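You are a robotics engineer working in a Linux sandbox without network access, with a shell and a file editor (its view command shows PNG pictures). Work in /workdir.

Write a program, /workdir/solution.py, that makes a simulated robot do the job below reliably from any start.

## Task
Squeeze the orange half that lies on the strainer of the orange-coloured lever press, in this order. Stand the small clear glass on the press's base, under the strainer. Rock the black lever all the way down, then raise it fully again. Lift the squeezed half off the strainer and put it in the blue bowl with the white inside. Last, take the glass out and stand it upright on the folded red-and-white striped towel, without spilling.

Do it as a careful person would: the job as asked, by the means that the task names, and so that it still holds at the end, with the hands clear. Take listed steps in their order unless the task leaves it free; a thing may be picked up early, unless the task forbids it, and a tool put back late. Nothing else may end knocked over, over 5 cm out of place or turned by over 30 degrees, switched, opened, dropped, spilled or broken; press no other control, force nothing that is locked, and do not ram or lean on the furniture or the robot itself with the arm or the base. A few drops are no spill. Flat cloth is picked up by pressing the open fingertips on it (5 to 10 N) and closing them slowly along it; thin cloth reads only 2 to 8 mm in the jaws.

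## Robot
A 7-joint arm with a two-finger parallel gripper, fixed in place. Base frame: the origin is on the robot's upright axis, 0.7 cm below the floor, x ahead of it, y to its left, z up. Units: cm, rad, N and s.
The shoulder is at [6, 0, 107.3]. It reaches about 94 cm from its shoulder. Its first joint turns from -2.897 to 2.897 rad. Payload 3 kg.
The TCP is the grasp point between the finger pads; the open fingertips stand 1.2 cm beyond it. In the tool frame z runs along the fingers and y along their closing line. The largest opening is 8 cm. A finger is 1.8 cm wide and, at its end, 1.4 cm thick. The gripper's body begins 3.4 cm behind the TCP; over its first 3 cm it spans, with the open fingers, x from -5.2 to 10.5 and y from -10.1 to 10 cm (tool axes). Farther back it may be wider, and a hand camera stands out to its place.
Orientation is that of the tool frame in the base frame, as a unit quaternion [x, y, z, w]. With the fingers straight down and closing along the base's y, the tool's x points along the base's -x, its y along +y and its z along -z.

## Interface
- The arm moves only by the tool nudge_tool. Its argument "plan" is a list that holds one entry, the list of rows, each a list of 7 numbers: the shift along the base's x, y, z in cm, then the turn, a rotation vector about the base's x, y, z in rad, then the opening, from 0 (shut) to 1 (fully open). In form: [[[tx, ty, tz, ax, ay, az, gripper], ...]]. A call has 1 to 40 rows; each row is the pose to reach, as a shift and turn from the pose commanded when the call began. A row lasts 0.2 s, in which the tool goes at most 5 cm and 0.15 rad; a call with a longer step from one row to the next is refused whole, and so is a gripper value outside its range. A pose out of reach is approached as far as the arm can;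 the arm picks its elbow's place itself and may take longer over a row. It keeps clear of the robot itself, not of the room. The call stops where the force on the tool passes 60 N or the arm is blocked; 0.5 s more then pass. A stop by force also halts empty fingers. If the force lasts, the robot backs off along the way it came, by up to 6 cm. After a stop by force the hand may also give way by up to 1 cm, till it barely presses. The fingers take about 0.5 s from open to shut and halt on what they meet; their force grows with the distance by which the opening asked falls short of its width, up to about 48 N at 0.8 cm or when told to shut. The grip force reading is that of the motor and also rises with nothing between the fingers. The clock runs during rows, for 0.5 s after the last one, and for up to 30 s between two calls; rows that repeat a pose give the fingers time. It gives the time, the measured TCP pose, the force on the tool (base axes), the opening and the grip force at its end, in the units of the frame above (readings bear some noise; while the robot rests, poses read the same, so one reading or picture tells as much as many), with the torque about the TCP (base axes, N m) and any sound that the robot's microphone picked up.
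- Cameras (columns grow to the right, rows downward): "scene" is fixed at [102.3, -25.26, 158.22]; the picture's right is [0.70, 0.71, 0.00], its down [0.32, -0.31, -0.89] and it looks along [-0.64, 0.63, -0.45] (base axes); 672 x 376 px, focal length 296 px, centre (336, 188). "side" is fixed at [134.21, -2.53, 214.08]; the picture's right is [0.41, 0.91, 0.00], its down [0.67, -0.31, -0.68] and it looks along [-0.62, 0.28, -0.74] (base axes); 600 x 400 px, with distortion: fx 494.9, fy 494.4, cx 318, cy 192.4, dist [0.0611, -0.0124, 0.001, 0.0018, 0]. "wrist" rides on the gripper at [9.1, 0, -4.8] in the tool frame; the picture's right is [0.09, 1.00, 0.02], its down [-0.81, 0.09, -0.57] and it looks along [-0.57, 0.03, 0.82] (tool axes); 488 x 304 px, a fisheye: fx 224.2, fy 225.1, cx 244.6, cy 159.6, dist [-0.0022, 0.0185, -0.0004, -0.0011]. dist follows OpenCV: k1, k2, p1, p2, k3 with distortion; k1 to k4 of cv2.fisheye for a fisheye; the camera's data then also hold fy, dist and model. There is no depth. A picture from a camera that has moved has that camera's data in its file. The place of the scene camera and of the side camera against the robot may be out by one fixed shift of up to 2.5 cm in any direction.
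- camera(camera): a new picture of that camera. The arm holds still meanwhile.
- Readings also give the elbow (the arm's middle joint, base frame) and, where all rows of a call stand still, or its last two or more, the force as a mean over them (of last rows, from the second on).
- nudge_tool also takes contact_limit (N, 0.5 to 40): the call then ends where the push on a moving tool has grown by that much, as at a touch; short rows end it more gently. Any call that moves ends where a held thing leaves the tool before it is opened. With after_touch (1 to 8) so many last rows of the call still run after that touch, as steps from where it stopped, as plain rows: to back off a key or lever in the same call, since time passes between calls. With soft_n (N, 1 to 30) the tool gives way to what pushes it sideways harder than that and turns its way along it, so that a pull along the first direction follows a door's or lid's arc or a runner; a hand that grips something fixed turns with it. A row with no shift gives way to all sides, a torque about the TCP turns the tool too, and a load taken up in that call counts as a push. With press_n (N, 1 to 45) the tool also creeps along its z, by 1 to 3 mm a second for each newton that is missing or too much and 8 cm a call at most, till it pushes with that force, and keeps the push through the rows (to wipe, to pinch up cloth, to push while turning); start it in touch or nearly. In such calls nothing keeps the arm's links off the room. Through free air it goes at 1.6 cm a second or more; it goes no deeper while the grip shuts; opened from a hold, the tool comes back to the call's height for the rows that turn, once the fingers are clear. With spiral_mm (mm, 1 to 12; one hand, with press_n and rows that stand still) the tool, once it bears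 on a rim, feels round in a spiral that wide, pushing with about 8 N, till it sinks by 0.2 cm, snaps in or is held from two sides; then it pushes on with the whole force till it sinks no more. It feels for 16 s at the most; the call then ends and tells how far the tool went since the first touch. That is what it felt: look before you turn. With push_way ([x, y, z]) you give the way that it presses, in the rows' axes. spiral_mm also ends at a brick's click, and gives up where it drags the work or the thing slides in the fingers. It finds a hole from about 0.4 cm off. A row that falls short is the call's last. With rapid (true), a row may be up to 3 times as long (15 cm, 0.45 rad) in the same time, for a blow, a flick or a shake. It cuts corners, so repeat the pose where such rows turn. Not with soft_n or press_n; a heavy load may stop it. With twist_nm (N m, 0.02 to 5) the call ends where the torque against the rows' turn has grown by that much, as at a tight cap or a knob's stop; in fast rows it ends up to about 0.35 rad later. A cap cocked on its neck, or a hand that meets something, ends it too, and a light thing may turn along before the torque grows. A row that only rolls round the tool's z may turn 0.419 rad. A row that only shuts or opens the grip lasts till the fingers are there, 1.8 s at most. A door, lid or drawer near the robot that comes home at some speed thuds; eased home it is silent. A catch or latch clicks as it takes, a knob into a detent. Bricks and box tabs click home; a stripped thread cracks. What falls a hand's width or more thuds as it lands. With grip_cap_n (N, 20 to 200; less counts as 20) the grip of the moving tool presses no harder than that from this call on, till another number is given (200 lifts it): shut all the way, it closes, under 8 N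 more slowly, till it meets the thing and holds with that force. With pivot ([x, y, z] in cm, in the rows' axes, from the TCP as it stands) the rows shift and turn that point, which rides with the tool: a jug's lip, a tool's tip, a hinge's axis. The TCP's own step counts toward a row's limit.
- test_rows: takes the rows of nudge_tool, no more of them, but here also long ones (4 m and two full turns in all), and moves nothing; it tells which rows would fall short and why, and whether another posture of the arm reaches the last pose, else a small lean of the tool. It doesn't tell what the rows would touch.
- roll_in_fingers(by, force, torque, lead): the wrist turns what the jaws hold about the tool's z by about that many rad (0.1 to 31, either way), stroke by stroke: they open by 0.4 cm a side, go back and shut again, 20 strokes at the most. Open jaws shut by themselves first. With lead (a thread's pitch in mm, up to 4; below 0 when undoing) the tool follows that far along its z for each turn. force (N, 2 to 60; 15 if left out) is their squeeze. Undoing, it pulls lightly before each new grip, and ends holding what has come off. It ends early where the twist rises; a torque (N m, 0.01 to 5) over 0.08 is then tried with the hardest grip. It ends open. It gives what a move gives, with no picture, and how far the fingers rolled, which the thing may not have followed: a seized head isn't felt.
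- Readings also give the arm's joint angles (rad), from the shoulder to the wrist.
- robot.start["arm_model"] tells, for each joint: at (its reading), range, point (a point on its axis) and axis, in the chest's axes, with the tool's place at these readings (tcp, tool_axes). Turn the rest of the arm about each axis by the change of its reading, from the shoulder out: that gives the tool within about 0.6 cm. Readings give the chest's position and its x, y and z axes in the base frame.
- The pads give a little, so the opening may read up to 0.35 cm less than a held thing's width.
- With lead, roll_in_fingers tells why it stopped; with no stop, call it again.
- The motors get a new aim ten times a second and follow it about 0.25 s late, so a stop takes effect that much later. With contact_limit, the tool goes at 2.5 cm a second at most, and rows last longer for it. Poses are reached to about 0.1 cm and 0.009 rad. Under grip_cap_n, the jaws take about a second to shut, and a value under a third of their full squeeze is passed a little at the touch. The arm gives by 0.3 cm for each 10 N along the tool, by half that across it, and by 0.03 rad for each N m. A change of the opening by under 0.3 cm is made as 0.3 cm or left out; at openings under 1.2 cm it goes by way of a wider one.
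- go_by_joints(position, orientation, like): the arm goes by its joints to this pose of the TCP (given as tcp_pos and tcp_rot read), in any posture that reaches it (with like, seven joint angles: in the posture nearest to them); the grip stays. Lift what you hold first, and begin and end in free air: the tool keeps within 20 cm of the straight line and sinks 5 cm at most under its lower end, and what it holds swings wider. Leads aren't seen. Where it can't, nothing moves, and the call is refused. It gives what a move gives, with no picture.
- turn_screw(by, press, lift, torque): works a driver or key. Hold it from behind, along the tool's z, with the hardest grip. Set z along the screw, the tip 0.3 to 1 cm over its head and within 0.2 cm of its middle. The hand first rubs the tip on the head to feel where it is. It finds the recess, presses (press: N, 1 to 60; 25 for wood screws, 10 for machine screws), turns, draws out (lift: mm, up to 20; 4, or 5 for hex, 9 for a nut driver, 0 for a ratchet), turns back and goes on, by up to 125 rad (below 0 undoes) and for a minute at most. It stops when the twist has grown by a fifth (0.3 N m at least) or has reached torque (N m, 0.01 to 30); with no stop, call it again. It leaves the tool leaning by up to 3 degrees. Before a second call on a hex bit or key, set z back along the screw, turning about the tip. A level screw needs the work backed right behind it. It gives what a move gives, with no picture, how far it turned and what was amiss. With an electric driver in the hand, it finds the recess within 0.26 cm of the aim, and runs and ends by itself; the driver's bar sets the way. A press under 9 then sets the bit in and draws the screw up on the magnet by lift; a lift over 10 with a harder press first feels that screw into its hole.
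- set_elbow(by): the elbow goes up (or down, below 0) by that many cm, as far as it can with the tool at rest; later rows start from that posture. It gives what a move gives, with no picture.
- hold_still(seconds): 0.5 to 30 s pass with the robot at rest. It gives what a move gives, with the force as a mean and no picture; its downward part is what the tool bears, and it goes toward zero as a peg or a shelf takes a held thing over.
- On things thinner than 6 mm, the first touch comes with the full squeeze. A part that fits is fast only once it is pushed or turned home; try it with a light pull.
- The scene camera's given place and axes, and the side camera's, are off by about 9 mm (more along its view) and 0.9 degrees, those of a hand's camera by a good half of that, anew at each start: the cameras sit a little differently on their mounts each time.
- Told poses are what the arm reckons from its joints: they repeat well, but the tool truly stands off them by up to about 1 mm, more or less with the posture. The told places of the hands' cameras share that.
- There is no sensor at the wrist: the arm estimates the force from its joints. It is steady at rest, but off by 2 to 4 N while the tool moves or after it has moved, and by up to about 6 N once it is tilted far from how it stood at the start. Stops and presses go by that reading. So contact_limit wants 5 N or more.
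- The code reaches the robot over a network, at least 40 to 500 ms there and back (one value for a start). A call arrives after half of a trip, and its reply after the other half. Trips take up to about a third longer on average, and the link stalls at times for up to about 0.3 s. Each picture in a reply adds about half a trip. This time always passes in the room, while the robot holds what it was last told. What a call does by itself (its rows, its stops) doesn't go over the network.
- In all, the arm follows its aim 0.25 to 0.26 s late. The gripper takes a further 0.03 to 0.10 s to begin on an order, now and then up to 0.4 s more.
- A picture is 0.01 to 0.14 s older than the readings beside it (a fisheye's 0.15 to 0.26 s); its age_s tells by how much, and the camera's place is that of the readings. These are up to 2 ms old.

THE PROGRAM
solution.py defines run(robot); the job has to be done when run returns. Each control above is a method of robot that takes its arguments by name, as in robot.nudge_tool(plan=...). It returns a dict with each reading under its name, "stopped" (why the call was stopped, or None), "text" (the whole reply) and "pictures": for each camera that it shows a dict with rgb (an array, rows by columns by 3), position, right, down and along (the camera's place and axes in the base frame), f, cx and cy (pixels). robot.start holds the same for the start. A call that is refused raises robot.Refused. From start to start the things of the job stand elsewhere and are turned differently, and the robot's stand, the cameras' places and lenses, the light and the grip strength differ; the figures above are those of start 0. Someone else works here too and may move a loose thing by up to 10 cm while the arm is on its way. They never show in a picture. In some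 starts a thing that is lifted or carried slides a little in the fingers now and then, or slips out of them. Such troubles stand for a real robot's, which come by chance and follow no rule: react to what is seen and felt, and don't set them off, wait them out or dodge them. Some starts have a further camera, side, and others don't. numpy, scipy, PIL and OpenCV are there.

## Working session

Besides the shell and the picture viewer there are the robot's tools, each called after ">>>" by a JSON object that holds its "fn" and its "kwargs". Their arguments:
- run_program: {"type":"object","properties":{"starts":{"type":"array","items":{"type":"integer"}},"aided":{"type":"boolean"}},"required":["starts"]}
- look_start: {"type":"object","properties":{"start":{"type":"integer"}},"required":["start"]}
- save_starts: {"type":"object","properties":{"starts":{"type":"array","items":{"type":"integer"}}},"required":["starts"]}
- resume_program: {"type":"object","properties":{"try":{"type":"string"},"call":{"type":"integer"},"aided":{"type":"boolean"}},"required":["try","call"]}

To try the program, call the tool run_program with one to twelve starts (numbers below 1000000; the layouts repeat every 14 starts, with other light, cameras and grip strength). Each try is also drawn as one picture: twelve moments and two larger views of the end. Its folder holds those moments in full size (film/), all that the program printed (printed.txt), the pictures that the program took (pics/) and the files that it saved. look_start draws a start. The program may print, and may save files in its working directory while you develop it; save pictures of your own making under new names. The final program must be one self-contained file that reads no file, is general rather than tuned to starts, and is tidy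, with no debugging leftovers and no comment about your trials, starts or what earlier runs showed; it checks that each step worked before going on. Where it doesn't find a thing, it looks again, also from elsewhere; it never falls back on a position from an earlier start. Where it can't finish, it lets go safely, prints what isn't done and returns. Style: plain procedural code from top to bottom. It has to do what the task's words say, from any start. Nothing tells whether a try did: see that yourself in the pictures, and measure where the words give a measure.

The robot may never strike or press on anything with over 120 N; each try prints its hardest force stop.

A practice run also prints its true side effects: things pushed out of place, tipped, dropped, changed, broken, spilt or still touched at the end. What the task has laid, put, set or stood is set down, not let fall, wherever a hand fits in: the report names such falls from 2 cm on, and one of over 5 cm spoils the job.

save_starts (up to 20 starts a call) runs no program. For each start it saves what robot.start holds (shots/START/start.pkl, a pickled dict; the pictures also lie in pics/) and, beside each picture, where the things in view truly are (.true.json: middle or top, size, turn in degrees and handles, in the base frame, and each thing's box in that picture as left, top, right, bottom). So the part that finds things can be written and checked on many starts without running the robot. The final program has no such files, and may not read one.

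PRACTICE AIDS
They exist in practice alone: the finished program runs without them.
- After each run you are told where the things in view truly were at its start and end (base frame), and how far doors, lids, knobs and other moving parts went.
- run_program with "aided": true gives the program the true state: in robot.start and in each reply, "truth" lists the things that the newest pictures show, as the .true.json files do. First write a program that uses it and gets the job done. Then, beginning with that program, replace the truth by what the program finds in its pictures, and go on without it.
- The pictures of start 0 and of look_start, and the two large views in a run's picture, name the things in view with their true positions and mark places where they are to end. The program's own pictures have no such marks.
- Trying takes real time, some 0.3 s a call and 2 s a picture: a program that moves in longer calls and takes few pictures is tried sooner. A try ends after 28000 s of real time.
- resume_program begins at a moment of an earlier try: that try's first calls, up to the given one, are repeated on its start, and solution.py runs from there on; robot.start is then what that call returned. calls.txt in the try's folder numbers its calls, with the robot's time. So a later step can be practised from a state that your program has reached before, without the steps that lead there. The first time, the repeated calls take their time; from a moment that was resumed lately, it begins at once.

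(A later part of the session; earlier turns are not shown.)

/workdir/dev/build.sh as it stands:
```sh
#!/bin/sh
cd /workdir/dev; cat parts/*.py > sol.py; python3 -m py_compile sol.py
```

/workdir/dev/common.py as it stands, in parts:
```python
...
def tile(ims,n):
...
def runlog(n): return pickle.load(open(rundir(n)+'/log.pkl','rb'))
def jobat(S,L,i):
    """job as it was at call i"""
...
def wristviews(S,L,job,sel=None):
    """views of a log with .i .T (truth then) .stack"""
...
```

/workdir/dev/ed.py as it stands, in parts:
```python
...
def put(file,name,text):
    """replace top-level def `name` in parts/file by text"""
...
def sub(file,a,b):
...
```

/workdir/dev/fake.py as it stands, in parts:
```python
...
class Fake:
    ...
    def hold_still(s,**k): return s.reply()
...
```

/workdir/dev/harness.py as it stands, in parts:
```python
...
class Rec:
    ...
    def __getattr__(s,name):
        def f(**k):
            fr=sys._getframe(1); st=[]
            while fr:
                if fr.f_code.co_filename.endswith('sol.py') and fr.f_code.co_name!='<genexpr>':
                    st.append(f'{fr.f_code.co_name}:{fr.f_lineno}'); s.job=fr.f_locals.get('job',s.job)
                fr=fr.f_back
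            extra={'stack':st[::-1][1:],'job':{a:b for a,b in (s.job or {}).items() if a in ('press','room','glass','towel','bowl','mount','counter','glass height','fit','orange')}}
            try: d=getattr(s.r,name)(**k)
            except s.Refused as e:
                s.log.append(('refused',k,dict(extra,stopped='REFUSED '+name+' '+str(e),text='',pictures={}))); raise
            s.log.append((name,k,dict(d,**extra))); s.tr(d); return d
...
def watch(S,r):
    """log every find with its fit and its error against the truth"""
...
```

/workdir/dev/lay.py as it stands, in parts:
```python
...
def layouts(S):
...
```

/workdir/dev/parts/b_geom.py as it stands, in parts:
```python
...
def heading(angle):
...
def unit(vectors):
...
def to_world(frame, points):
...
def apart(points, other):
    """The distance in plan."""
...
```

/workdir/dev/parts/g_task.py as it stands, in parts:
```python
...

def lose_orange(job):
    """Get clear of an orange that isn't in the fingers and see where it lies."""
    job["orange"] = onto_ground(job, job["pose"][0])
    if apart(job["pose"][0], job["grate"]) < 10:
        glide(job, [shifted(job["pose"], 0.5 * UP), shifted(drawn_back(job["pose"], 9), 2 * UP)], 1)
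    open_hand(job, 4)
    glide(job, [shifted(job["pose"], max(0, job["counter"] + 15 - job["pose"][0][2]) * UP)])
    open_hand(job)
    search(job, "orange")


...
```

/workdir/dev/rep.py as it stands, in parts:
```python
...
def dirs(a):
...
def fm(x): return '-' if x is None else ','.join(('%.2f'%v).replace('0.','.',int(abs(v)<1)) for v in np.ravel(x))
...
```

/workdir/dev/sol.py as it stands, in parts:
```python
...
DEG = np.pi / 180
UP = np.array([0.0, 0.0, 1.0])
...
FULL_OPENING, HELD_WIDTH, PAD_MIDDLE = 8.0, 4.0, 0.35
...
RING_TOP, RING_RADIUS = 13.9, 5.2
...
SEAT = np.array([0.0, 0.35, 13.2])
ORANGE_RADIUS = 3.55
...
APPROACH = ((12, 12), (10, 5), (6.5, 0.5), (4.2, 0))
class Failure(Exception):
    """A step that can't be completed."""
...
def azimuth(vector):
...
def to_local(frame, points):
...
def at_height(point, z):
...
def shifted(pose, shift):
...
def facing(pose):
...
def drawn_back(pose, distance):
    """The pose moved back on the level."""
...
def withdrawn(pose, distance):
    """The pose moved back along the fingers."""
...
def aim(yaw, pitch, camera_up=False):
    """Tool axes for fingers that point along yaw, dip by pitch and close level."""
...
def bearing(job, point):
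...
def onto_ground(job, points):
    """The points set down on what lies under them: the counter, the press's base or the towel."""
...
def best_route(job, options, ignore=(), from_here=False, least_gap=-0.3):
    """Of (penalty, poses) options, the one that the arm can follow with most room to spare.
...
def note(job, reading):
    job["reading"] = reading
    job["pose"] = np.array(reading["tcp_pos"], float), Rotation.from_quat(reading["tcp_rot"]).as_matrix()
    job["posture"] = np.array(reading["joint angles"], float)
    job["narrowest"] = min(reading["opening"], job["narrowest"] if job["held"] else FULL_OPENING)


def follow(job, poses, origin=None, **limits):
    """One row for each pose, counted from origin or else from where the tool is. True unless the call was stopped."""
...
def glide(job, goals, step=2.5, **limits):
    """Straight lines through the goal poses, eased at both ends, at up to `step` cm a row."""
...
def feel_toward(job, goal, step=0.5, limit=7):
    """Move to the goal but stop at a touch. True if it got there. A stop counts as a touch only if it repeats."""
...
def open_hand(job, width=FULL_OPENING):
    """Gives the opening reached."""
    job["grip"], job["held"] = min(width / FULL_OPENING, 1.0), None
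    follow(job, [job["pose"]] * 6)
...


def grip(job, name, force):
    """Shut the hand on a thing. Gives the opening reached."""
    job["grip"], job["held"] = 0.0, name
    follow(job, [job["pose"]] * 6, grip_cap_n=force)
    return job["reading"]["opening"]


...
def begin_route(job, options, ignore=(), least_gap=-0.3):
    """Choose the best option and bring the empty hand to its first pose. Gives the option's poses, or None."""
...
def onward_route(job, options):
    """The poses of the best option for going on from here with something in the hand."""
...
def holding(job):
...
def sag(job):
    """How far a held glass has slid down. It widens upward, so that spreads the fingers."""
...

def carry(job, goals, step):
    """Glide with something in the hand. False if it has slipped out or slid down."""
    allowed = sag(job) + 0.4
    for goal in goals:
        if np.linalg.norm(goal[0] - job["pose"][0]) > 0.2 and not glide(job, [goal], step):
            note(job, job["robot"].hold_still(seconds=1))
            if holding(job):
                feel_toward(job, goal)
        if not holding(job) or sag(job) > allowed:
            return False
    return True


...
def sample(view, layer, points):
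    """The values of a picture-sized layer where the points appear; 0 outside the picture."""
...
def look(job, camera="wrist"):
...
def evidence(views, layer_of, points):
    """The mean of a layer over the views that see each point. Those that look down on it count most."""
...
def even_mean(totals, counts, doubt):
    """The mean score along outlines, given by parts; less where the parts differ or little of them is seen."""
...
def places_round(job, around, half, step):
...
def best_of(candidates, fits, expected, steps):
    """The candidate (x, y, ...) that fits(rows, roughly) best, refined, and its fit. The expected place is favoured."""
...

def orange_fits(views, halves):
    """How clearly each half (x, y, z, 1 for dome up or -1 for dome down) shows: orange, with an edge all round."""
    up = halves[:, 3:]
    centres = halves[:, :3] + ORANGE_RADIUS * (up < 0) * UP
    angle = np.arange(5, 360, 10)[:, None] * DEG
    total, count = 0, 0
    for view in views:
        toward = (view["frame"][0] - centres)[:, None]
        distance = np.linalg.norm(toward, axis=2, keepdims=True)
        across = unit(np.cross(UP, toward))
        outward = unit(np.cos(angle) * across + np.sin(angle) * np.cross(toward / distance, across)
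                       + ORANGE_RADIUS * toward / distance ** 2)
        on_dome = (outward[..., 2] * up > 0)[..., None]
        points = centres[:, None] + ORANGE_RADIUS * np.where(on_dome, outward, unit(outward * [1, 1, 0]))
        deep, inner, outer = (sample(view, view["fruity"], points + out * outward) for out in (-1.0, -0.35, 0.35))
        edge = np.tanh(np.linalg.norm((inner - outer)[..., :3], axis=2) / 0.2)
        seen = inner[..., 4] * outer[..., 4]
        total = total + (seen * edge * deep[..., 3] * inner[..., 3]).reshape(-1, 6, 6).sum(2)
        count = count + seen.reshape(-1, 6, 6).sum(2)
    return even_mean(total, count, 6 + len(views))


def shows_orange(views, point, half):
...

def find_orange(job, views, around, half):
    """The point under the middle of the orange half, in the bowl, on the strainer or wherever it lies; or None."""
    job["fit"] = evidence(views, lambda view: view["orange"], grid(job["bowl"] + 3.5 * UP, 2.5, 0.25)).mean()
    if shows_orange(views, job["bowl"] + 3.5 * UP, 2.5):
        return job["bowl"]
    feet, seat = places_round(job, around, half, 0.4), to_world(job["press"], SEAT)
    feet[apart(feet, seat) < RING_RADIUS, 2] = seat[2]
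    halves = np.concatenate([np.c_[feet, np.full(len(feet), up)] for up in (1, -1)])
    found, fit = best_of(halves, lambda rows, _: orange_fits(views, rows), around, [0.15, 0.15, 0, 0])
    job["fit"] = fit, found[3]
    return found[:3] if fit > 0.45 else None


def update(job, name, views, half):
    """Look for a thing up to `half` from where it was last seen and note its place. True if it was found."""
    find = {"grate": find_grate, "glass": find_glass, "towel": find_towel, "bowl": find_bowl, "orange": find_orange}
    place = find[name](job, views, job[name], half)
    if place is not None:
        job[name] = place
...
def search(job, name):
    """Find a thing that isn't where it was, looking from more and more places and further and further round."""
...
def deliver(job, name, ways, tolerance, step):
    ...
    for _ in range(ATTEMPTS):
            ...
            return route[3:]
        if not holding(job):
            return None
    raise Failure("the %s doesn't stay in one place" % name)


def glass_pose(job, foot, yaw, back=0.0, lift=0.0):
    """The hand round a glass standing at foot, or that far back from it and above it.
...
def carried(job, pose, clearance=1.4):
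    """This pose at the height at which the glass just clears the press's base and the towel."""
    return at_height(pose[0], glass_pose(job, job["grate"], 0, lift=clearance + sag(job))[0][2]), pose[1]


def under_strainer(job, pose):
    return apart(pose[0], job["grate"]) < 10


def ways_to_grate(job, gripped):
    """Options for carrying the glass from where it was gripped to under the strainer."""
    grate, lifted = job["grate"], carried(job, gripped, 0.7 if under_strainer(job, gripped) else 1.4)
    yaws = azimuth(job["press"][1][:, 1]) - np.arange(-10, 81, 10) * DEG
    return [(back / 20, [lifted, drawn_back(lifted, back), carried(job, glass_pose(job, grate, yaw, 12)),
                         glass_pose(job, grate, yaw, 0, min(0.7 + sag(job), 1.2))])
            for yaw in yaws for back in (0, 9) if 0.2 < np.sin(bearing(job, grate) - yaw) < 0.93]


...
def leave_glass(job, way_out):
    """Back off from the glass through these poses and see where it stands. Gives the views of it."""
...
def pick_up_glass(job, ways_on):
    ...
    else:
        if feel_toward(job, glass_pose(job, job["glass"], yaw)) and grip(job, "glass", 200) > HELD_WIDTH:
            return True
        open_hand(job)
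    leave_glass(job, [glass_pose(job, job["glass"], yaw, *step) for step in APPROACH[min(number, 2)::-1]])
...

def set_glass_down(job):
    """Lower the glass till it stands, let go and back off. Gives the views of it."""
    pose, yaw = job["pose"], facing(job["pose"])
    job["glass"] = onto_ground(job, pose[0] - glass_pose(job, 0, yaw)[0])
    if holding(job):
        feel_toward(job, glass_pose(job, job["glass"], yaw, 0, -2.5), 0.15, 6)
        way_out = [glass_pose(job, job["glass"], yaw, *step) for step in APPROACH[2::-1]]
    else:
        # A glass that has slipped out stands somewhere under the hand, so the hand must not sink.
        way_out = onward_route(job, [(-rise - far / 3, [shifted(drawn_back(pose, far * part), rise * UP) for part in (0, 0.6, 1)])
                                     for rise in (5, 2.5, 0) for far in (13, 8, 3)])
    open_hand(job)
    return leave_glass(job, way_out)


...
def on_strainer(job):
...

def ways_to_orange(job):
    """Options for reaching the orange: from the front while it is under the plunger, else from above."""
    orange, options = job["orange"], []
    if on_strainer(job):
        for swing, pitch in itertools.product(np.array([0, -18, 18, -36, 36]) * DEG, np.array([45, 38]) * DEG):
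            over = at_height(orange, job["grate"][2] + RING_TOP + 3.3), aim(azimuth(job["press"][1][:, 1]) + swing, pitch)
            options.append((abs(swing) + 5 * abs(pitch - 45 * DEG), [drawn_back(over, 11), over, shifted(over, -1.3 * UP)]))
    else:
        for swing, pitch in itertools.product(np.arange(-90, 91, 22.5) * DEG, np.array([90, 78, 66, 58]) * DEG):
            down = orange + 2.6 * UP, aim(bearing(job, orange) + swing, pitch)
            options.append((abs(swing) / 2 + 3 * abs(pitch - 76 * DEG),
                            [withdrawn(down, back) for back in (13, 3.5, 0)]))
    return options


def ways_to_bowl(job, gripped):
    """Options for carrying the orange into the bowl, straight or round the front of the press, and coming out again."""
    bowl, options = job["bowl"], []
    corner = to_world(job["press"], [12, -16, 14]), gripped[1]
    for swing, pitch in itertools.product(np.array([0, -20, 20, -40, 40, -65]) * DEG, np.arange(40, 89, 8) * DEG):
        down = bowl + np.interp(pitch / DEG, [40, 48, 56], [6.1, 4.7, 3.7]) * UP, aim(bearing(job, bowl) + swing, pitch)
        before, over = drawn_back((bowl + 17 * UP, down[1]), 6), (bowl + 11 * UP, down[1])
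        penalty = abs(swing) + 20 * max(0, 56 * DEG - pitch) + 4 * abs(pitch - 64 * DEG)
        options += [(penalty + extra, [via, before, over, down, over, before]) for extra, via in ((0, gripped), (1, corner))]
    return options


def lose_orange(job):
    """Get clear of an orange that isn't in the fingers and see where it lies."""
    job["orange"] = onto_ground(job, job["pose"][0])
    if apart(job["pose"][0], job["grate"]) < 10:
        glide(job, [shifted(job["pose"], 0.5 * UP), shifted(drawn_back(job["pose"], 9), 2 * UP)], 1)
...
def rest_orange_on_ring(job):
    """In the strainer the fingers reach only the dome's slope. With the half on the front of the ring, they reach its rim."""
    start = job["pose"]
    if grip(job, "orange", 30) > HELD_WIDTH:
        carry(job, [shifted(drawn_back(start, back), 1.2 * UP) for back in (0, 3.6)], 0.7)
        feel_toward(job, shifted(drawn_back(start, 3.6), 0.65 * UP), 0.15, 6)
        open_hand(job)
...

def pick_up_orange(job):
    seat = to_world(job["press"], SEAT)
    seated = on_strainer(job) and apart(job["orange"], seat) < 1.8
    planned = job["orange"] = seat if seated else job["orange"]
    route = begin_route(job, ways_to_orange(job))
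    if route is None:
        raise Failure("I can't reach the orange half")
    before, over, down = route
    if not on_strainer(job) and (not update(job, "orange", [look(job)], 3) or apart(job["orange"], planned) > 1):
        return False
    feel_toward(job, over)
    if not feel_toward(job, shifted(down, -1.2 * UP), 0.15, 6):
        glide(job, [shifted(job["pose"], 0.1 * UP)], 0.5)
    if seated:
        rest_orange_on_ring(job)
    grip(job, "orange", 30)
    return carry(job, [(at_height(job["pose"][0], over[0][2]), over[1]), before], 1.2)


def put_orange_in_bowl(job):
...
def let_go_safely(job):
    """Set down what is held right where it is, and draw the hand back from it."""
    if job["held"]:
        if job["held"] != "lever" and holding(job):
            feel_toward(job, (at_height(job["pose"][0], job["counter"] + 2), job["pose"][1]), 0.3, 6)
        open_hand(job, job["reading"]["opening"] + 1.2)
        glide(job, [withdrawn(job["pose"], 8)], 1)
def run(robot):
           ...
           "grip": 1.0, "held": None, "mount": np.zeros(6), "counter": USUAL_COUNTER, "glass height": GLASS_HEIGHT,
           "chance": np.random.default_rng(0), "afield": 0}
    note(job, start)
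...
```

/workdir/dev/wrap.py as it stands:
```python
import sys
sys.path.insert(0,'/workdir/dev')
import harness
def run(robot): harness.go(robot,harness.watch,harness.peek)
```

```bash
cd /workdir/dev; export OMP_NUM_THREADS=1 OPENBLAS_NUM_THREADS=1; python - <<'EOF'
from ed import *
put('e_find','orange_fits','''def orange_fits(views, halves):
    """How clearly each half (the point under it, the way its dome bulges) shows: orange, with an edge all round."""
    centres = halves[:, :3] + ORANGE_RADIUS * (halves[:, 5:] < 0) * UP
    bulge = unit(halves[:, None, 3:])
    angle = np.arange(5, 360, 10)[:, None] * DEG
    total, count = 0, 0
    for view in views:
        toward = (view["frame"][0] - centres)[:, None]
        distance = np.linalg.norm(toward, axis=2, keepdims=True)
        across = unit(np.cross(UP, toward))
        outward = unit(np.cos(angle) * across + np.sin(angle) * np.cross(toward / distance, across)
                       + ORANGE_RADIUS * toward / distance ** 2)
        cut_off = np.minimum((outward * bulge).sum(2, keepdims=True), 0)
        points = centres[:, None] + ORANGE_RADIUS * unit(outward - cut_off * bulge)
        deep, inner, outer = (sample(view, view["fruity"], points + out * outward) for out in (-1.1, -0.3, 0.3))
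        edge = np.tanh(np.linalg.norm((inner - outer)[..., :3], axis=2) / 0.2)
        seen = inner[..., 4] * outer[..., 4]
        total = total + (seen * edge * deep[..., 3] * (inner[..., 0] > inner[..., 1])).reshape(-1, 6, 6).sum(2)
        count = count + seen.reshape(-1, 6, 6).sum(2)
    return even_mean(total, count, 6 + len(views))
''')
put('e_find','find_orange','''def find_orange(job, views, around, half):
    """The point under the middle of the half's cut face, in the bowl, on the strainer or wherever it lies; or None."""
    if shows_orange(views, job["bowl"] + 3.5 * UP, 2.5):
        return job["bowl"]
    feet, seat = places_round(job, around, half, 0.4), to_world(job["press"], SEAT)
    feet[apart(feet, seat) < RING_RADIUS, 2] = seat[2]
    feet = feet[evidence(views, lambda view: view["orange"], feet[:, None] + 2.5 * UP)[:, 0] > 0.5]
    if not len(feet):
        return None
    bulges = [UP, -UP] + [0.6 * heading(angle) - UP for angle in np.arange(0, 360, 60) * DEG]
    halves = np.concatenate([np.c_[feet, np.tile(bulge, (len(feet), 1))] for bulge in bulges])
    found, fit = best_of(halves, lambda rows, _: orange_fits(views, rows), around, [0.15, 0.15, 0, 0.12, 0.12, 0])
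    job["fit"] = fit, found[3]
    if fit < 0.45:
        return None
    job["bulge"] = unit(found[3:])
    return found[:3]
''')
EOF
./build.sh; cat > t47.py <<'EOF'
"""orange finder on logged searches"""
from common import *
import sys, time, sol as S
from rep import dirs,fm
for a in sys.argv[1:]:
  for D in dirs(a):
    L=runlog(D); I=[i for i,x in enumerate(L) if i and x[0]=='camera' and any('lose_orange' in s or 'pick_up_orange' in s for s in x[2]['stack'])]
    if not I: continue
    job=jobat(S,L,I[0]); V=wristviews(S,L,job,lambda i,st:i in I); print('==',D[-11:])
    for W in [[v] for v in V]+[V[:2],V[:3],V[-3:]]:
        T=W[-1].T['orange half']; c=np.array(T['centre']); t=time.time(); job['fit']=None; job['bulge']=None
        x=S.find_orange(job,W,c+[8,5,0],20)
        print([v.i for v in W],'fit',fm(job['fit'] and job['fit'][0]),'err',fm(None if x is None else x-c),'bulge',fm(job['bulge']),'true tilt',T['tilt'],'%.1fs'%(time.time()-t))
EOF
python t47.py 21.37 11.14
```

```text
== 021_start37Traceback (most recent call last):
  File "/workdir/dev/t47.py", line 11, in <module>
    T=W[-1].T['orange half']; c=np.array(T['centre']); t=time.time(); job['fit']=None; job['bulge']=None
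      ^^^^^^^
AttributeError: 'dict' object has no attribute 'T'
```

```bash
cd /workdir/dev; export OMP_NUM_THREADS=1 OPENBLAS_NUM_THREADS=1; sed -i "s/W\[-1\].T\[/W[-1]['T'][/; s/v.i for v/v['i'] for v/" t47.py; python t47.py 21.37 11.14
```

```text
== 021_start37
[272] fit .74 err -1.25,-.60,-1.98 bulge .59,.27,-.76 true tilt 146 0.4s
[276] fit .74 err -.94,.16,-1.98 bulge .51,.00,-.86 true tilt 146 0.3s
[280] fit .74 err -1.33,-.16,-1.98 bulge .56,.12,-.82 true tilt 146 0.4s
[284] fit .74 err -1.03,-.16,-1.98 bulge .51,.08,-.85 true tilt 146 0.4s
[291] fit .74 err -1.29,-.31,-1.98 bulge .54,.20,-.82 true tilt 146 0.6s
[294] fit .74 err -1.36,-.89,-1.98 bulge .63,.27,-.73 true tilt 146 0.4s
[298] fit .74 err -1.39,-.12,-1.98 bulge .55,.10,-.83 true tilt 146 0.4s
[272, 276] fit .83 err -1.15,-.59,-1.98 bulge .54,.16,-.82 true tilt 146 0.8s
[272, 276, 280] fit .87 err -1.20,-.50,-1.98 bulge .56,.17,-.81 true tilt 146 1.2s
[291, 294, 298] fit .87 err -1.20,-.69,-1.98 bulge .62,.29,-.73 true tilt 146 1.4s
== 011_start14
[103] fit - err -.18,-.15,-2.30 bulge - true tilt 0 0.0s
[106] fit - err -.18,-.15,-2.30 bulge - true tilt 0 0.0s
[110] fit - err -.18,-.15,-2.30 bulge - true tilt 0 0.0s
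[103, 106] fit - err -.18,-.15,-2.30 bulge - true tilt 0 0.0s
[103, 106, 110] fit - err -.18,-.15,-2.30 bulge - true tilt 0 0.0s
[103, 106, 110] fit - err -.18,-.15,-2.30 bulge - true tilt 0 0.0s
```

```bash
cd /workdir/dev; export OMP_NUM_THREADS=1 OPENBLAS_NUM_THREADS=1; python - <<'EOF'
from ed import *
import re
sub('c_move','''    job["narrowest"] = min(reading["opening"], job["narrowest"] if job["held"] else FULL_OPENING)
''','')
sub('c_move','''job["grip"], job["held"] = min(width / FULL_OPENING, 1.0), None''','''job["grip"], job["held"], job["sag"] = min(width / FULL_OPENING, 1.0), None, 0.0''')
put('c_move','grip','''def grip(job, name, force):
    job["grip"], job["held"] = 0.0, name
    follow(job, [job["pose"]] * 6, grip_cap_n=force)
    job["width"] = job["reading"]["opening"]
''')
put('c_move','sag','''def glass_slid(job):
    """The glass tapers and has facets, so it can't move in the fingers without changing their opening."""
    return job["held"] == "glass" and abs(job["reading"]["opening"] - job["width"]) > 0.025
''')
put('c_move','carry','''def carry(job, goals, step):
    """Glide with something in the hand. False if it has slipped out, or if it is the glass and has slid."""
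    for goal in goals:
        if np.linalg.norm(goal[0] - job["pose"][0]) > 0.2 and not glide(job, [goal], step):
            note(job, job["robot"].hold_still(seconds=1))
            if holding(job):
                feel_toward(job, goal)
        if not holding(job) or glass_slid(job):
            return False
    return True
''')
sub('g_task','''        if not holding(job):
            return None
''','''        if not holding(job):
            return None
        if glass_slid(job):
            measure_sag(job)
''')
sub('g_task','lift=clearance + sag(job))','lift=clearance + job["sag"])')
sub('g_task','def under_strainer(','''def touch_glass_down(job):
    """Lower the glass, if it is still held, onto what lies under it, and note that place."""
    yaw = facing(job["pose"])
    job["glass"] = onto_ground(job, job["pose"][0] - glass_pose(job, 0, yaw)[0])
    if holding(job):
        feel_toward(job, glass_pose(job, job["glass"], yaw, 0, -2.5), 0.15, 6)


def measure_sag(job):
    """Find by touch how far the glass has slid down in the fingers."""
    touch_glass_down(job)
    job["sag"] = np.clip(job["pose"][0][2] - glass_pose(job, job["glass"], 0, lift=-0.2)[0][2], 0, 2.3)
    job["width"] = job["reading"]["opening"]


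def under_strainer(''')
put('g_task','ways_to_grate','''def ways_to_grate(job, gripped):
    """Options for carrying the glass to the grate. One that hangs too low for that is set down short of it, to be taken anew."""
    grate, lifted = job["grate"], carried(job, gripped, 0.7 if under_strainer(job, gripped) else 1.4)
    yaws = azimuth(job["press"][1][:, 1]) - np.arange(-10, 81, 10) * DEG
    return [(back / 20, [lifted, drawn_back(lifted, back), carried(job, glass_pose(job, grate, yaw, 12)),
                         carried(job, glass_pose(job, grate, yaw, 5 * (job["sag"] > 0.7)), 0.7)])
            for yaw in yaws for back in (0, 9) if 0.2 < np.sin(bearing(job, grate) - yaw) < 0.93]
''')
sub('g_task','''        if feel_toward(job, glass_pose(job, job["glass"], yaw)) and grip(job, "glass", 200) > HELD_WIDTH:
            return True
''','''        if feel_toward(job, glass_pose(job, job["glass"], yaw)):
            grip(job, "glass", 200)
            if holding(job):
                return True
''')
put('g_task','set_glass_down','''def set_glass_down(job):
    """Lower the glass till it stands, let go and back off. Gives the views of it."""
    pose = job["pose"]
    touch_glass_down(job)
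    if holding(job):
        way_out = [glass_pose(job, job["glass"], facing(pose), *step) for step in APPROACH[2::-1]]
    else:
        # A glass that has slipped out stands somewhere under the hand, so the hand must not sink.
        print("The glass slipped out of the fingers.")
        way_out = onward_route(job, [(-rise - far / 3, [shifted(drawn_back(pose, far * part), rise * UP) for part in (0, 0.6, 1)])
                                     for rise in (5, 2.5, 0) for far in (13, 8, 3)])
    open_hand(job)
    return leave_glass(job, way_out)
''')
put('g_task','ways_to_orange','''def ways_to_orange(job):
    """Options for reaching the orange: from the front while it is under the plunger, else from above and across its tilt."""
    orange, options = job["orange"], []
    if on_strainer(job):
        for swing, pitch in itertools.product(np.array([0, -18, 18, -36, 36]) * DEG, np.array([45, 38]) * DEG):
            over = at_height(orange, job["grate"][2] + RING_TOP + 3.3), aim(azimuth(job["press"][1][:, 1]) + swing, pitch)
            options.append((abs(swing) + 5 * abs(pitch - 45 * DEG), [drawn_back(over, 11), over, shifted(over, -1.3 * UP)]))
    else:
        for swing, pitch in itertools.product(np.arange(-105, 106, 15) * DEG, np.array([90, 78, 66, 58]) * DEG):
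            down = orange + 2.6 * UP, aim(bearing(job, orange) + swing, pitch)
            options.append((abs(swing) / 2 + 3 * abs(pitch - 72 * DEG) + 3 * abs(job["bulge"] @ down[1][:, 1]),
                            [withdrawn(down, back) for back in (13, 4.5, 0)]))
    return options
''')
put('g_task','ways_to_bowl','''def ways_to_bowl(job, gripped):
    """Options for carrying the orange into the bowl and coming out again: low if possible, straight or round the press."""
    bowl, options = job["bowl"], []
    low = at_height(gripped[0], bowl[2] + 11.5), gripped[1]
    corner = to_world(job["press"], [12, -16, 14]), gripped[1]
    for swing, pitch in itertools.product(np.array([0, -20, 20, -40, 40, -65]) * DEG, np.arange(40, 89, 8) * DEG):
        down = bowl + np.interp(pitch / DEG, [40, 48, 56], [6.1, 4.7, 3.7]) * UP, aim(bearing(job, bowl) + swing, pitch)
        over = bowl + 11 * UP, down[1]
        near, high = drawn_back(over, 6), shifted(drawn_back(over, 6), 6 * UP)
        penalty = abs(swing) + 20 * max(0, 56 * DEG - pitch) + 4 * abs(pitch - 64 * DEG)
        options += [(penalty + extra, [via, before, over, down, over, high])
                    for extra, via, before in ((0, low, near), (1.5, gripped, high), (2.5, corner, high))]
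    return options
''')
sub('g_task','''    if grip(job, "orange", 30) > HELD_WIDTH:
''','''    grip(job, "orange", 30)
    if holding(job):
''')
put('g_task','pick_up_orange','''def pick_up_orange(job):
    """True if the half is held, clear of where it lay."""
    seat = to_world(job["press"], SEAT)
    seated = on_strainer(job) and apart(job["orange"], seat) < 1.8
    planned = job["orange"] = seat if seated else job["orange"]
    route = begin_route(job, ways_to_orange(job))
    if route is None:
        raise Failure("I can't reach the orange half")
    before, over, down = route
    if not on_strainer(job) and (not update(job, "orange", [look(job)], 3) or apart(job["orange"], planned) > 1):
        return False
    feel_toward(job, over)
    if not feel_toward(job, shifted(down, -1.2 * (job["bulge"][2] > 0) * UP), 0.15, 6):
        glide(job, [shifted(job["pose"], 0.1 * UP)], 0.5)
    if seated:
        rest_orange_on_ring(job)
    grip(job, "orange", 30)
    return carry(job, [(at_height(job["pose"][0], over[0][2]), over[1]), before], 1.2)
''')
sub('g_task','''"chance": np.random.default_rng(0), "afield": 0}''','''"sag": 0.0, "bulge": UP, "chance": np.random.default_rng(0), "afield": 0}''')
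sub('g_task','''    job["orange"] = onto_ground(job, job["pose"][0])
''','''    if job["held"]:
        print("The orange half slipped out of the fingers.")
        job["orange"] = onto_ground(job, job["pose"][0])
''')
EOF
./build.sh; grep -n "sag(job)\|narrowest" sol.py fake.py exp.py; sed -i "s/'fit','orange')/'fit','orange','sag','bulge')/" harness.py; cat > t48.py <<'EOF'
"""reach map for a fallen orange"""
from lay import *
import sol as S, sys
J=layouts(S)
for l in map(int,sys.argv[1:]):
    j=dict(J[[s for s in sorted(J) if s%14==l][0]]); P=j['press']; j.update(grate=P[0],bulge=-S.UP,held=None,sag=0); print('layout',l)
    for y in range(6,-34,-4):
        row=''
        for x in range(-12,37,4):
            p=S.onto_ground(j,S.to_world(P,[x,y,0])); u,v,_=S.to_local(j['room'],p)
            if u>-3.6 or v<0: row+='  '; continue
            if S.apart(p,j['bowl'])<9.6: row+='B '; continue
            if S.apart(p,P[0])<6.4: row+='G '; continue
            j['orange']=p; o=S.ways_to_orange(j)
            row+='. ' if S.best_route(j,o,least_gap=-1.2) else 'b ' if S.best_route(j,o,('bowl',)) else 'X '
        print(row)
EOF
time python t48.py 9 3 4 > o1.txt & python t48.py 0 1 12 > o2.txt; wait; paste o1.txt o2.txt
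```

```text
sol.py:967:            measure_sag(job)
sol.py:1000:def measure_sag(job):
layout 9	layout 0
. . . G X X b B B B       	. . . G X X X X X X X X X 
. . G G G . . B B B B     	. . G G G X X X X X X X X 
. . G G G . B B B B B     	. . G G G . . . X X X X X 
. . . G . . B B B B B     	. . . G . . . . . X X X X 
. . . . . . . B B B b     	. . . . . . . . . X X X X 
. . . . . . . . . . .     	. . . . . . . . . . X X X 
. . . . . . . . . . .     	. . . . . . . . . . X X X 
. . . . . . . . . . . .   	. . . . . . . . b . . X X 
. . . . . . . . . . . .   	. . . . . . B B B B . X X 
. . . . . .               	. . . . . . B B B B b X X 
layout 3	layout 1
. . . G X . . b X X . X   	. . X G b . B B B B B . . 
. . G G G . . . . . . .   	. . G G G . . B B B . . . 
. . G G G . . . B b .     	. . G G G . . . . . . . . 
. . . G . . B B B B b     	. . . G . . . . . . . . . 
. . . . . . B B B B B     	. . . . . . . . . . . . . 
. . . . . . B B B B       	. . . . . . . . . . . . . 
. . . . . . . B B B       	. . . . . . . . . . . . . 
. . . . . . . . b b       	. . . . . . . . . . . . . 
. . . . . . . . .         	. . . . . . . . . . . . . 
    . . . . . . .         	. . . .                   
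layout 4	layout 12
. . X G X X X X X X X X X 	. . . G X X b b B B b . . 
. . G G G . . . . . X B B 	. . G G G . b B B B B b . 
. . G G G . . . . . B B B 	. . G G G . B B B B B b . 
. . . G . . . . . . B B B 	. . . G . . . B B B B . . 
. . . . . . . . . . . B B 	. . . . . . . . B B . . . 
. . . . . . . . . . . . B 	. . . . . . . . . . . . . 
. . . . . . . . . . . . . 	. . . . . . . . . . . . . 
. . . . . . . . . . . . . 	. . . . . . . . . . . . . 
. . . . . . . . . . . . . 	. . . . . . . . . . . . . 
. . . . . . . . . . . . . 	      . . . . . . . . . . 
real	0m43.056s
user	0m41.386s
sys	0m0.704s
```

```bash
cd /workdir/dev; export OMP_NUM_THREADS=1 OPENBLAS_NUM_THREADS=1; python - <<'EOF'
from ed import *
sub('g_task','''    if job["held"]:
        print("The orange half slipped out of the fingers.")
        job["orange"] = onto_ground(job, job["pose"][0])
''','''    print("The orange half slipped out of the fingers.")
    job["orange"] = onto_ground(job, job["pose"][0])
''')
sub('g_task','''    if not on_strainer(job) and (not update(job, "orange", [look(job)], 3) or apart(job["orange"], planned) > 1):
        return False
''','''    if not on_strainer(job) and not update(job, "orange", [look(job)], 3):
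        search(job, "orange")
        return False
    if apart(job["orange"], planned) > 0.4 + 0.2 * job["false alarms"]:
        job["false alarms"] += 1
        return False
''')
sub('g_task','''    else:
        lose_orange(job)
''','''    elif job["held"]:
        lose_orange(job)
''')
EOF
./build.sh; cat >> harness.py <<'EOF'
def dropper(S,r):
    """practice only: let go of the orange once, at a random row of its carry"""
    watch(S,r)
    rng=np.random.default_rng(int(abs(r.start['pictures']['scene']['position'][0])*1000)); left=[int(rng.integers(6,38))]; real=r.r
    class Wrap:
        def __getattr__(s,n): return getattr(real,n)
        def nudge_tool(s,plan,**k):
            fr=sys._getframe(1); st=[]
            while fr: st.append(fr.f_code.co_name); fr=fr.f_back
            rows=plan[0]
            if left[0]>0 and 'put_orange_in_bowl' in st and 'carry' in st and 'rest_orange_on_ring' not in st:
                n=left[0]; left[0]-=len(rows)
                if left[0]<=0:
                    e=rows[n-1]; d=dict(real.nudge_tool(plan=[rows[:n]+[e[:6]+[1]]*4+[e]*4],**k)); d['stopped']='TEST DROP'; return d
            return real.nudge_tool(plan=plan,**k)
    r.r=Wrap()
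EOF
sed 's/harness.watch/harness.dropper/' wrap.py > ../solution.py; python fake.py none 0 3
```

```text
none 3 of 3
```

>>> {"fn": "run_program", "kwargs": {"starts": [37,44,47,48,49,50,52,53], "aided": true}}

```text
start 37: the program ran to its end; ended at 393 s after 209 calls; force stops 0; side effects: orange half was let fall 3 cm into its place; picture: runs/022_start37/film.png
truly, at the start (base frame, cm): juice glass middle [34.0, 13.5, 95.1], turned 123.0 degrees; citrus press stand top [62.7, -15.4, 92.7], turned -93.0 degrees; citrus press lever middle [63.9, -15.5, 123.4], turned to -62.0 degrees (shut -62.0, open 0.0); orange half middle [63.0, -15.5, 107.6], turned -3.0 degrees; cereal bowl middle [59.3, -36.3, 93.7], turned -16.0 degrees; folded tea towel middle [71.6, 29.2, 91.5], turned -100.0 degrees
truly, at the end (base frame, cm): juice glass middle [71.0, 28.8, 96.8], turned 178.0 degrees; citrus press stand top [62.7, -15.4, 92.7], turned -93.0 degrees; citrus press lever middle [63.9, -15.5, 123.4], turned to -62.0 degrees (shut -62.0, open 0.0); orange half middle [59.1, -36.4, 93.0], turned -31.0 degrees; cereal bowl middle [59.3, -36.3, 93.7], turned -16.0 degrees; folded tea towel middle [71.6, 29.2, 91.5], turned -100.0 degrees; outlet reset button middle [88.0, 57.9, 112.9], slid to -0.0 (shut 0.0, open 0.2); outlet test button middle [87.8, 59.6, 112.9], slid to -0.0 (shut 0.0, open 0.2); dishwasher start button middle [27.8, 29.1, 80.3], slid to -0.0 (shut 0.0, open 0.3)
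truly, parts that move: citrus press lever turns from -62 (shut) to 0 (open) degrees: -62 at the start, -62 to 0 on the way, -62 at the end; flatware drawer slides from 0 (shut) to 440 (open) mm: 0 at the start, 0 to 0 on the way, 0 at the end; dishwasher start button slides from 0 (shut) to 3 (open) mm: -0 at the start, -0 to -0 on the way, -0 at the end; dishwasher cycle button slides from 0 (shut) to 3 (open) mm: -0 at the start, -0 to -0 on the way, -0 at the end; outlet reset button slides from 0 (shut) to 2 (open) mm: -0 at the start, -0 to -0 on the way, -0 at the end; outlet test button slides from 0 (shut) to 2 (open) mm: -0 at the start, -0 to -0 on the way, -0 at the end
The orange half slipped out of the fingers.
The orange half slipped out of the fingers.
Done.
cpu 34

start 44: the program ran to its end; ended at 358 s after 179 calls; force stops 0; side effects: none; picture: runs/022_start44/film.png
truly, at the start (base frame, cm): juice glass middle [61.0, -30.8, 94.7], turned -61.0 degrees; citrus press stand top [35.9, -63.3, 92.4], turned -145.0 degrees; citrus press lever middle [36.5, -64.3, 123.2], turned to -62.0 degrees (shut -62.0, open 0.0); orange half middle [36.0, -63.6, 107.4], turned -55.0 degrees; cereal bowl middle [16.7, -72.0, 93.4], turned -26.0 degrees; folded tea towel middle [70.3, -42.5, 91.3], turned -70.0 degrees
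truly, at the end (base frame, cm): juice glass middle [69.4, -42.5, 96.3], turned -74.0 degrees; citrus press stand top [35.9, -63.4, 92.4], turned -145.0 degrees; citrus press lever middle [36.5, -64.4, 123.2], turned to -62.0 degrees (shut -62.0, open 0.0); orange half middle [16.6, -71.9, 92.8], turned -70.0 degrees; cereal bowl middle [16.6, -72.0, 93.4], turned -25.0 degrees; folded tea towel middle [70.3, -42.5, 91.3], turned -70.0 degrees; outlet reset button middle [93.1, -43.5, 112.7], slid to -0.0 (shut 0.0, open 0.2); outlet test button middle [94.2, -42.2, 112.7], slid to -0.0 (shut 0.0, open 0.2)
truly, parts that move: citrus press lever turns from -62 (shut) to 0 (open) degrees: -62 at the start, -62 to 0 on the way, -62 at the end; flatware drawer slides from 0 (shut) to 440 (open) mm: 29.9 at the start, 29.9 to 29.9 on the way, 29.9 at the end; dishwasher start button slides from 0 (shut) to 3 (open) mm: -0 at the start, -0 to -0 on the way, -0 at the end; outlet reset button slides from 0 (shut) to 2 (open) mm: -0 at the start, -0 to -0 on the way, -0 at the end; outlet test button slides from 0 (shut) to 2 (open) mm: -0 at the start, -0 to -0 on the way, -0 at the end
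The orange half slipped out of the fingers.
Done.
cpu 28

start 47: the program ran to its end; ended at 389 s after 186 calls; force stops 0; side effects: none; picture: runs/022_start47/film.png
truly, at the start (base frame, cm): juice glass middle [63.2, -27.0, 94.9], turned -125.0 degrees; citrus press stand top [55.2, -48.7, 92.4], turned -139.0 degrees; citrus press lever middle [55.9, -49.6, 123.2], turned to -62.0 degrees (shut -62.0, open 0.0); orange half middle [55.4, -49.0, 107.4], turned -49.0 degrees; cereal bowl middle [31.2, -69.9, 93.4], turned 70.0 degrees; folded tea towel middle [86.0, -33.7, 91.3], turned -92.0 degrees
truly, at the end (base frame, cm): juice glass middle [85.4, -33.3, 96.6], turned -100.0 degrees; citrus press stand top [55.2, -48.7, 92.4], turned -139.0 degrees; citrus press lever middle [55.9, -49.6, 123.2], turned to -62.0 degrees (shut -62.0, open 0.0); orange half middle [31.1, -69.9, 92.8], turned -96.0 degrees; cereal bowl middle [31.2, -69.9, 93.4], turned 70.0 degrees; folded tea towel middle [86.0, -33.7, 91.3], turned -92.0 degrees; outlet reset button middle [117.6, -23.7, 112.6], slid to -0.0 (shut 0.0, open 0.2); outlet test button middle [118.7, -22.4, 112.6], slid to -0.0 (shut 0.0, open 0.2); citrus press middle [51.4, -44.4, 101.8], turned -139.0 degrees
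truly, parts that move: citrus press lever turns from -62 (shut) to 0 (open) degrees: -62 at the start, -62 to 0 on the way, -62 at the end; flatware drawer slides from 0 (shut) to 440 (open) mm: 0 at the start, 0 to 0 on the way, 0 at the end; dishwasher start button slides from 0 (shut) to 3 (open) mm: -0 at the start, -0 to -0 on the way, -0 at the end; dishwasher cycle button slides from 0 (shut) to 3 (open) mm: -0 at the start, -0 to -0 on the way, -0 at the end; outlet reset button slides from 0 (shut) to 2 (open) mm: -0 at the start, -0 to -0 on the way, -0 at the end; outlet test button slides from 0 (shut) to 2 (open) mm: -0 at the start, -0 to -0 on the way, -0 at the end
The orange half slipped out of the fingers.
Done.
cpu 33

start 48: the program ran to its end; ended at 364 s after 174 calls; force stops 0; side effects: none; picture: runs/022_start48/film.png
truly, at the start (base frame, cm): juice glass middle [30.8, 23.4, 96.0], turned -166.0 degrees; citrus press stand top [61.4, 30.0, 93.8], turned -31.0 degrees; citrus press lever middle [62.0, 31.0, 124.5], turned to -62.0 degrees (shut -62.0, open 0.0); orange half middle [61.6, 30.3, 108.7], turned 59.0 degrees; cereal bowl middle [80.4, 14.7, 94.8], turned -50.0 degrees; folded tea towel middle [44.5, 58.1, 92.6], turned -179.0 degrees
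truly, at the end (base frame, cm): juice glass middle [44.1, 57.3, 97.7], turned -96.0 degrees; citrus press stand top [61.4, 30.0, 93.8], turned -31.0 degrees; citrus press lever middle [62.0, 31.0, 124.5], turned to -62.0 degrees (shut -62.0, open 0.0); orange half middle [79.7, 16.4, 94.1], turned -141.0 degrees; cereal bowl middle [80.5, 14.7, 94.8], turned -50.0 degrees; folded tea towel middle [44.5, 58.1, 92.6], turned -179.0 degrees; outlet reset button middle [48.1, 84.1, 114.0], slid to -0.0 (shut 0.0, open 0.2); outlet test button middle [46.7, 85.2, 114.0], slid to -0.0 (shut 0.0, open 0.2); citrus press middle [58.5, 25.1, 103.2], turned -31.0 degrees; dishwasher cycle button middle [17.2, 28.4, 81.4], slid to -0.0 (shut 0.0, open 0.3)
truly, parts that move: citrus press lever turns from -62 (shut) to 0 (open) degrees: -62 at the start, -62 to 0 on the way, -62 at the end; dishwasher start button slides from 0 (shut) to 3 (open) mm: -0 at the start, -0 to -0 on the way, -0 at the end; dishwasher cycle button slides from 0 (shut) to 3 (open) mm: -0 at the start, -0 to -0 on the way, -0 at the end; flatware drawer slides from 0 (shut) to 440 (open) mm: 0 at the start, 0 to 0 on the way, 0 at the end; outlet reset button slides from 0 (shut) to 2 (open) mm: -0 at the start, -0 to -0 on the way, -0 at the end; outlet test button slides from 0 (shut) to 2 (open) mm: -0 at the start, -0 to -0 on the way, -0 at the end
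The orange half slipped out of the fingers.
Done.
cpu 29

start 49: the program ran to its end; ended at 330 s after 168 calls; force stops 0; side effects: orange half was dropped, not set down; orange half was let fall 12 cm into its place; picture: runs/022_start49/film.png
truly, at the start (base frame, cm): juice glass middle [46.8, 9.5, 94.7], turned 1.0 degrees; citrus press stand top [75.4, -9.2, 92.5], turned -76.0 degrees; citrus press lever middle [76.5, -8.9, 123.3], turned to -62.0 degrees (shut -62.0, open 0.0); orange half middle [75.7, -9.1, 107.5], turned 14.0 degrees; cereal bowl middle [59.4, -33.9, 93.5], turned 101.0 degrees; folded tea towel middle [77.7, 23.1, 91.4], turned 31.0 degrees
truly, at the end (base frame, cm): juice glass middle [77.1, 22.7, 96.4], turned 58.0 degrees; citrus press stand top [75.4, -9.1, 92.5], turned -76.0 degrees; citrus press lever middle [76.5, -8.9, 123.3], turned to -62.0 degrees (shut -62.0, open 0.0); orange half middle [57.3, -33.4, 92.9], turned -148.0 degrees; cereal bowl middle [58.1, -31.6, 93.5], turned 113.0 degrees; folded tea towel middle [77.7, 23.1, 91.4], turned 31.0 degrees; dishwasher start button middle [43.4, 34.7, 80.2], slid to -0.0 (shut 0.0, open 0.3); citrus press middle [69.9, -10.5, 101.9], turned -76.0 degrees
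truly, parts that move: citrus press lever turns from -62 (shut) to 0 (open) degrees: -62 at the start, -62 to 0 on the way, -62 at the end; flatware drawer slides from 0 (shut) to 440 (open) mm: 0 at the start, 0 to 0 on the way, 0 at the end; dishwasher start button slides from 0 (shut) to 3 (open) mm: -0 at the start, -0 to -0 on the way, -0 at the end
The orange half slipped out of the fingers.
Done.
cpu 28

start 50: the program ran to its end; ended at 283 s after 156 calls; force stops 0; side effects: orange half was dropped, not set down; orange half was let fall 14 cm into its place; picture: runs/022_start50/film.png
truly, at the start (base frame, cm): juice glass middle [7.6, 61.1, 96.2], turned 8.0 degrees; citrus press stand top [23.8, 45.2, 93.5], turned -34.0 degrees; citrus press lever middle [24.4, 46.2, 124.3], turned to -62.0 degrees (shut -62.0, open 0.0); orange half middle [23.9, 45.5, 108.5], turned 56.0 degrees; cereal bowl middle [42.6, 35.9, 94.5], turned 118.0 degrees; folded tea towel middle [-0.5, 80.7, 92.4], turned 150.0 degrees
truly, at the end (base frame, cm): juice glass middle [-0.5, 80.2, 97.8], turned 38.0 degrees; citrus press stand top [23.8, 45.2, 93.5], turned -34.0 degrees; citrus press lever middle [24.4, 46.2, 124.3], turned to -62.0 degrees (shut -62.0, open 0.0); orange half middle [43.5, 36.2, 93.9], turned 23.0 degrees; cereal bowl middle [43.3, 36.1, 94.5], turned 102.0 degrees; folded tea towel middle [-0.5, 80.7, 92.4], turned 150.0 degrees; dishwasher start button middle [-12.3, 45.6, 81.2], slid to -0.0 (shut 0.0, open 0.3); citrus press middle [20.6, 40.5, 103.0], turned -34.0 degrees; outlet reset button middle [10.5, 108.4, 113.8], slid to -0.0 (shut 0.0, open 0.2); outlet test button middle [9.2, 109.5, 113.8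], slid to -0.0 (shut 0.0, open 0.2)
truly, parts that move: citrus press lever turns from -62 (shut) to 0 (open) degrees: -62 at the start, -62 to -0 on the way, -62 at the end; dishwasher start button slides from 0 (shut) to 3 (open) mm: -0 at the start, -0 to -0 on the way, -0 at the end; flatware drawer slides from 0 (shut) to 440 (open) mm: 0 at the start, 0 to 0 on the way, 0 at the end; outlet reset button slides from 0 (shut) to 2 (open) mm: -0 at the start, -0 to -0 on the way, -0 at the end; outlet test button slides from 0 (shut) to 2 (open) mm: -0 at the start, -0 to -0 on the way, -0 at the end
The orange half slipped out of the fingers.
Done.
cpu 28

start 52: the program ran to its end; ended at 354 s after 168 calls; force stops 0; side effects: orange half was dropped, not set down; orange half was let fall 12 cm into its place; picture: runs/022_start52/film.png
truly, at the start (base frame, cm): juice glass middle [64.7, -13.4, 96.2], turned -47.0 degrees; citrus press stand top [46.7, -45.4, 93.8], turned -156.0 degrees; citrus press lever middle [47.1, -46.5, 124.5], turned to -62.0 degrees (shut -62.0, open 0.0); orange half middle [46.8, -45.7, 108.8], turned -66.0 degrees; cereal bowl middle [23.8, -57.7, 94.8], turned 125.0 degrees; folded tea towel middle [81.8, -21.1, 92.7], turned -117.0 degrees
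truly, at the end (base frame, cm): juice glass middle [81.2, -21.3, 97.9], turned -38.0 degrees; citrus press stand top [46.7, -45.4, 93.8], turned -157.0 degrees; citrus press lever middle [47.1, -46.5, 124.5], turned to -62.0 degrees (shut -62.0, open 0.0); orange half middle [24.5, -59.5, 94.2], turned 154.0 degrees; cereal bowl middle [23.6, -57.6, 94.8], turned 125.0 degrees; folded tea towel middle [81.8, -21.1, 92.7], turned -117.0 degrees; dishwasher cycle button middle [62.7, -0.4, 81.4], slid to -0.0 (shut 0.0, open 0.3); dishwasher start button middle [53.4, -7.9, 81.4], slid to -0.0 (shut 0.0, open 0.3)
truly, parts that move: citrus press lever turns from -62 (shut) to 0 (open) degrees: -62 at the start, -62 to 0 on the way, -62 at the end; flatware drawer slides from 0 (shut) to 440 (open) mm: 70.4 at the start, 70.4 to 70.4 on the way, 70.4 at the end; dishwasher start button slides from 0 (shut) to 3 (open) mm: -0 at the start, -0 to -0 on the way, -0 at the end; dishwasher cycle button slides from 0 (shut) to 3 (open) mm: -0 at the start, -0 to -0 on the way, -0 at the end; outlet reset button slides from 0 (shut) to 2 (open) mm: -0 at the start, -0 to -0 on the way, -0 at the end; outlet test button slides from 0 (shut) to 2 (open) mm: -0 at the start, -0 to -0 on the way, -0 at the end
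The orange half slipped out of the fingers.
Done.
cpu 29

start 53: the program ran to its end; ended at 323 s after 167 calls; force stops 0; side effects: none; picture: runs/022_start53/film.png
truly, at the start (base frame, cm): juice glass middle [47.3, 49.3, 96.2], turned 136.0 degrees; citrus press stand top [56.0, 9.5, 93.4], turned -84.0 degrees; citrus press lever middle [57.2, 9.6, 124.1], turned to -62.0 degrees (shut -62.0, open 0.0); orange half middle [56.3, 9.5, 108.4], turned 6.0 degrees; cereal bowl middle [45.6, -18.0, 94.4], turned 111.0 degrees; folded tea towel middle [76.2, 30.3, 92.3], turned 0.0 degrees
truly, at the end (base frame, cm): juice glass middle [76.7, 30.8, 97.9], turned 115.0 degrees; citrus press stand top [56.0, 9.6, 93.4], turned -84.0 degrees; citrus press lever middle [57.2, 9.7, 124.1], turned to -62.0 degrees (shut -62.0, open 0.0); orange half middle [45.5, -17.8, 93.8], turned -77.0 degrees; cereal bowl middle [45.6, -18.0, 94.4], turned 111.0 degrees; folded tea towel middle [76.2, 30.3, 92.3], turned 0.0 degrees; citrus press middle [50.3, 9.0, 102.8], turned -84.0 degrees; outlet reset button middle [84.8, 70.9, 113.6], slid to -0.0 (shut 0.0, open 0.2); outlet test button middle [84.8, 72.6, 113.6], slid to -0.0 (shut 0.0, open 0.2)
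truly, parts that move: citrus press lever turns from -62 (shut) to 0 (open) degrees: -62 at the start, -62 to 0 on the way, -62 at the end; flatware drawer slides from 0 (shut) to 440 (open) mm: 0 at the start, 0 to 0 on the way, 0 at the end; dishwasher start button slides from 0 (shut) to 3 (open) mm: -0 at the start, -0 to -0 on the way, -0 at the end; dishwasher cycle button slides from 0 (shut) to 3 (open) mm: -0 at the start, -0 to -0 on the way, -0 at the end; outlet reset button slides from 0 (shut) to 2 (open) mm: -0 at the start, -0 to -0 on the way, -0 at the end; outlet test button slides from 0 (shut) to 2 (open) mm: -0 at the start, -0 to -0 on the way, -0 at the end
The orange half slipped out of the fingers.
Done.
cpu 30
```

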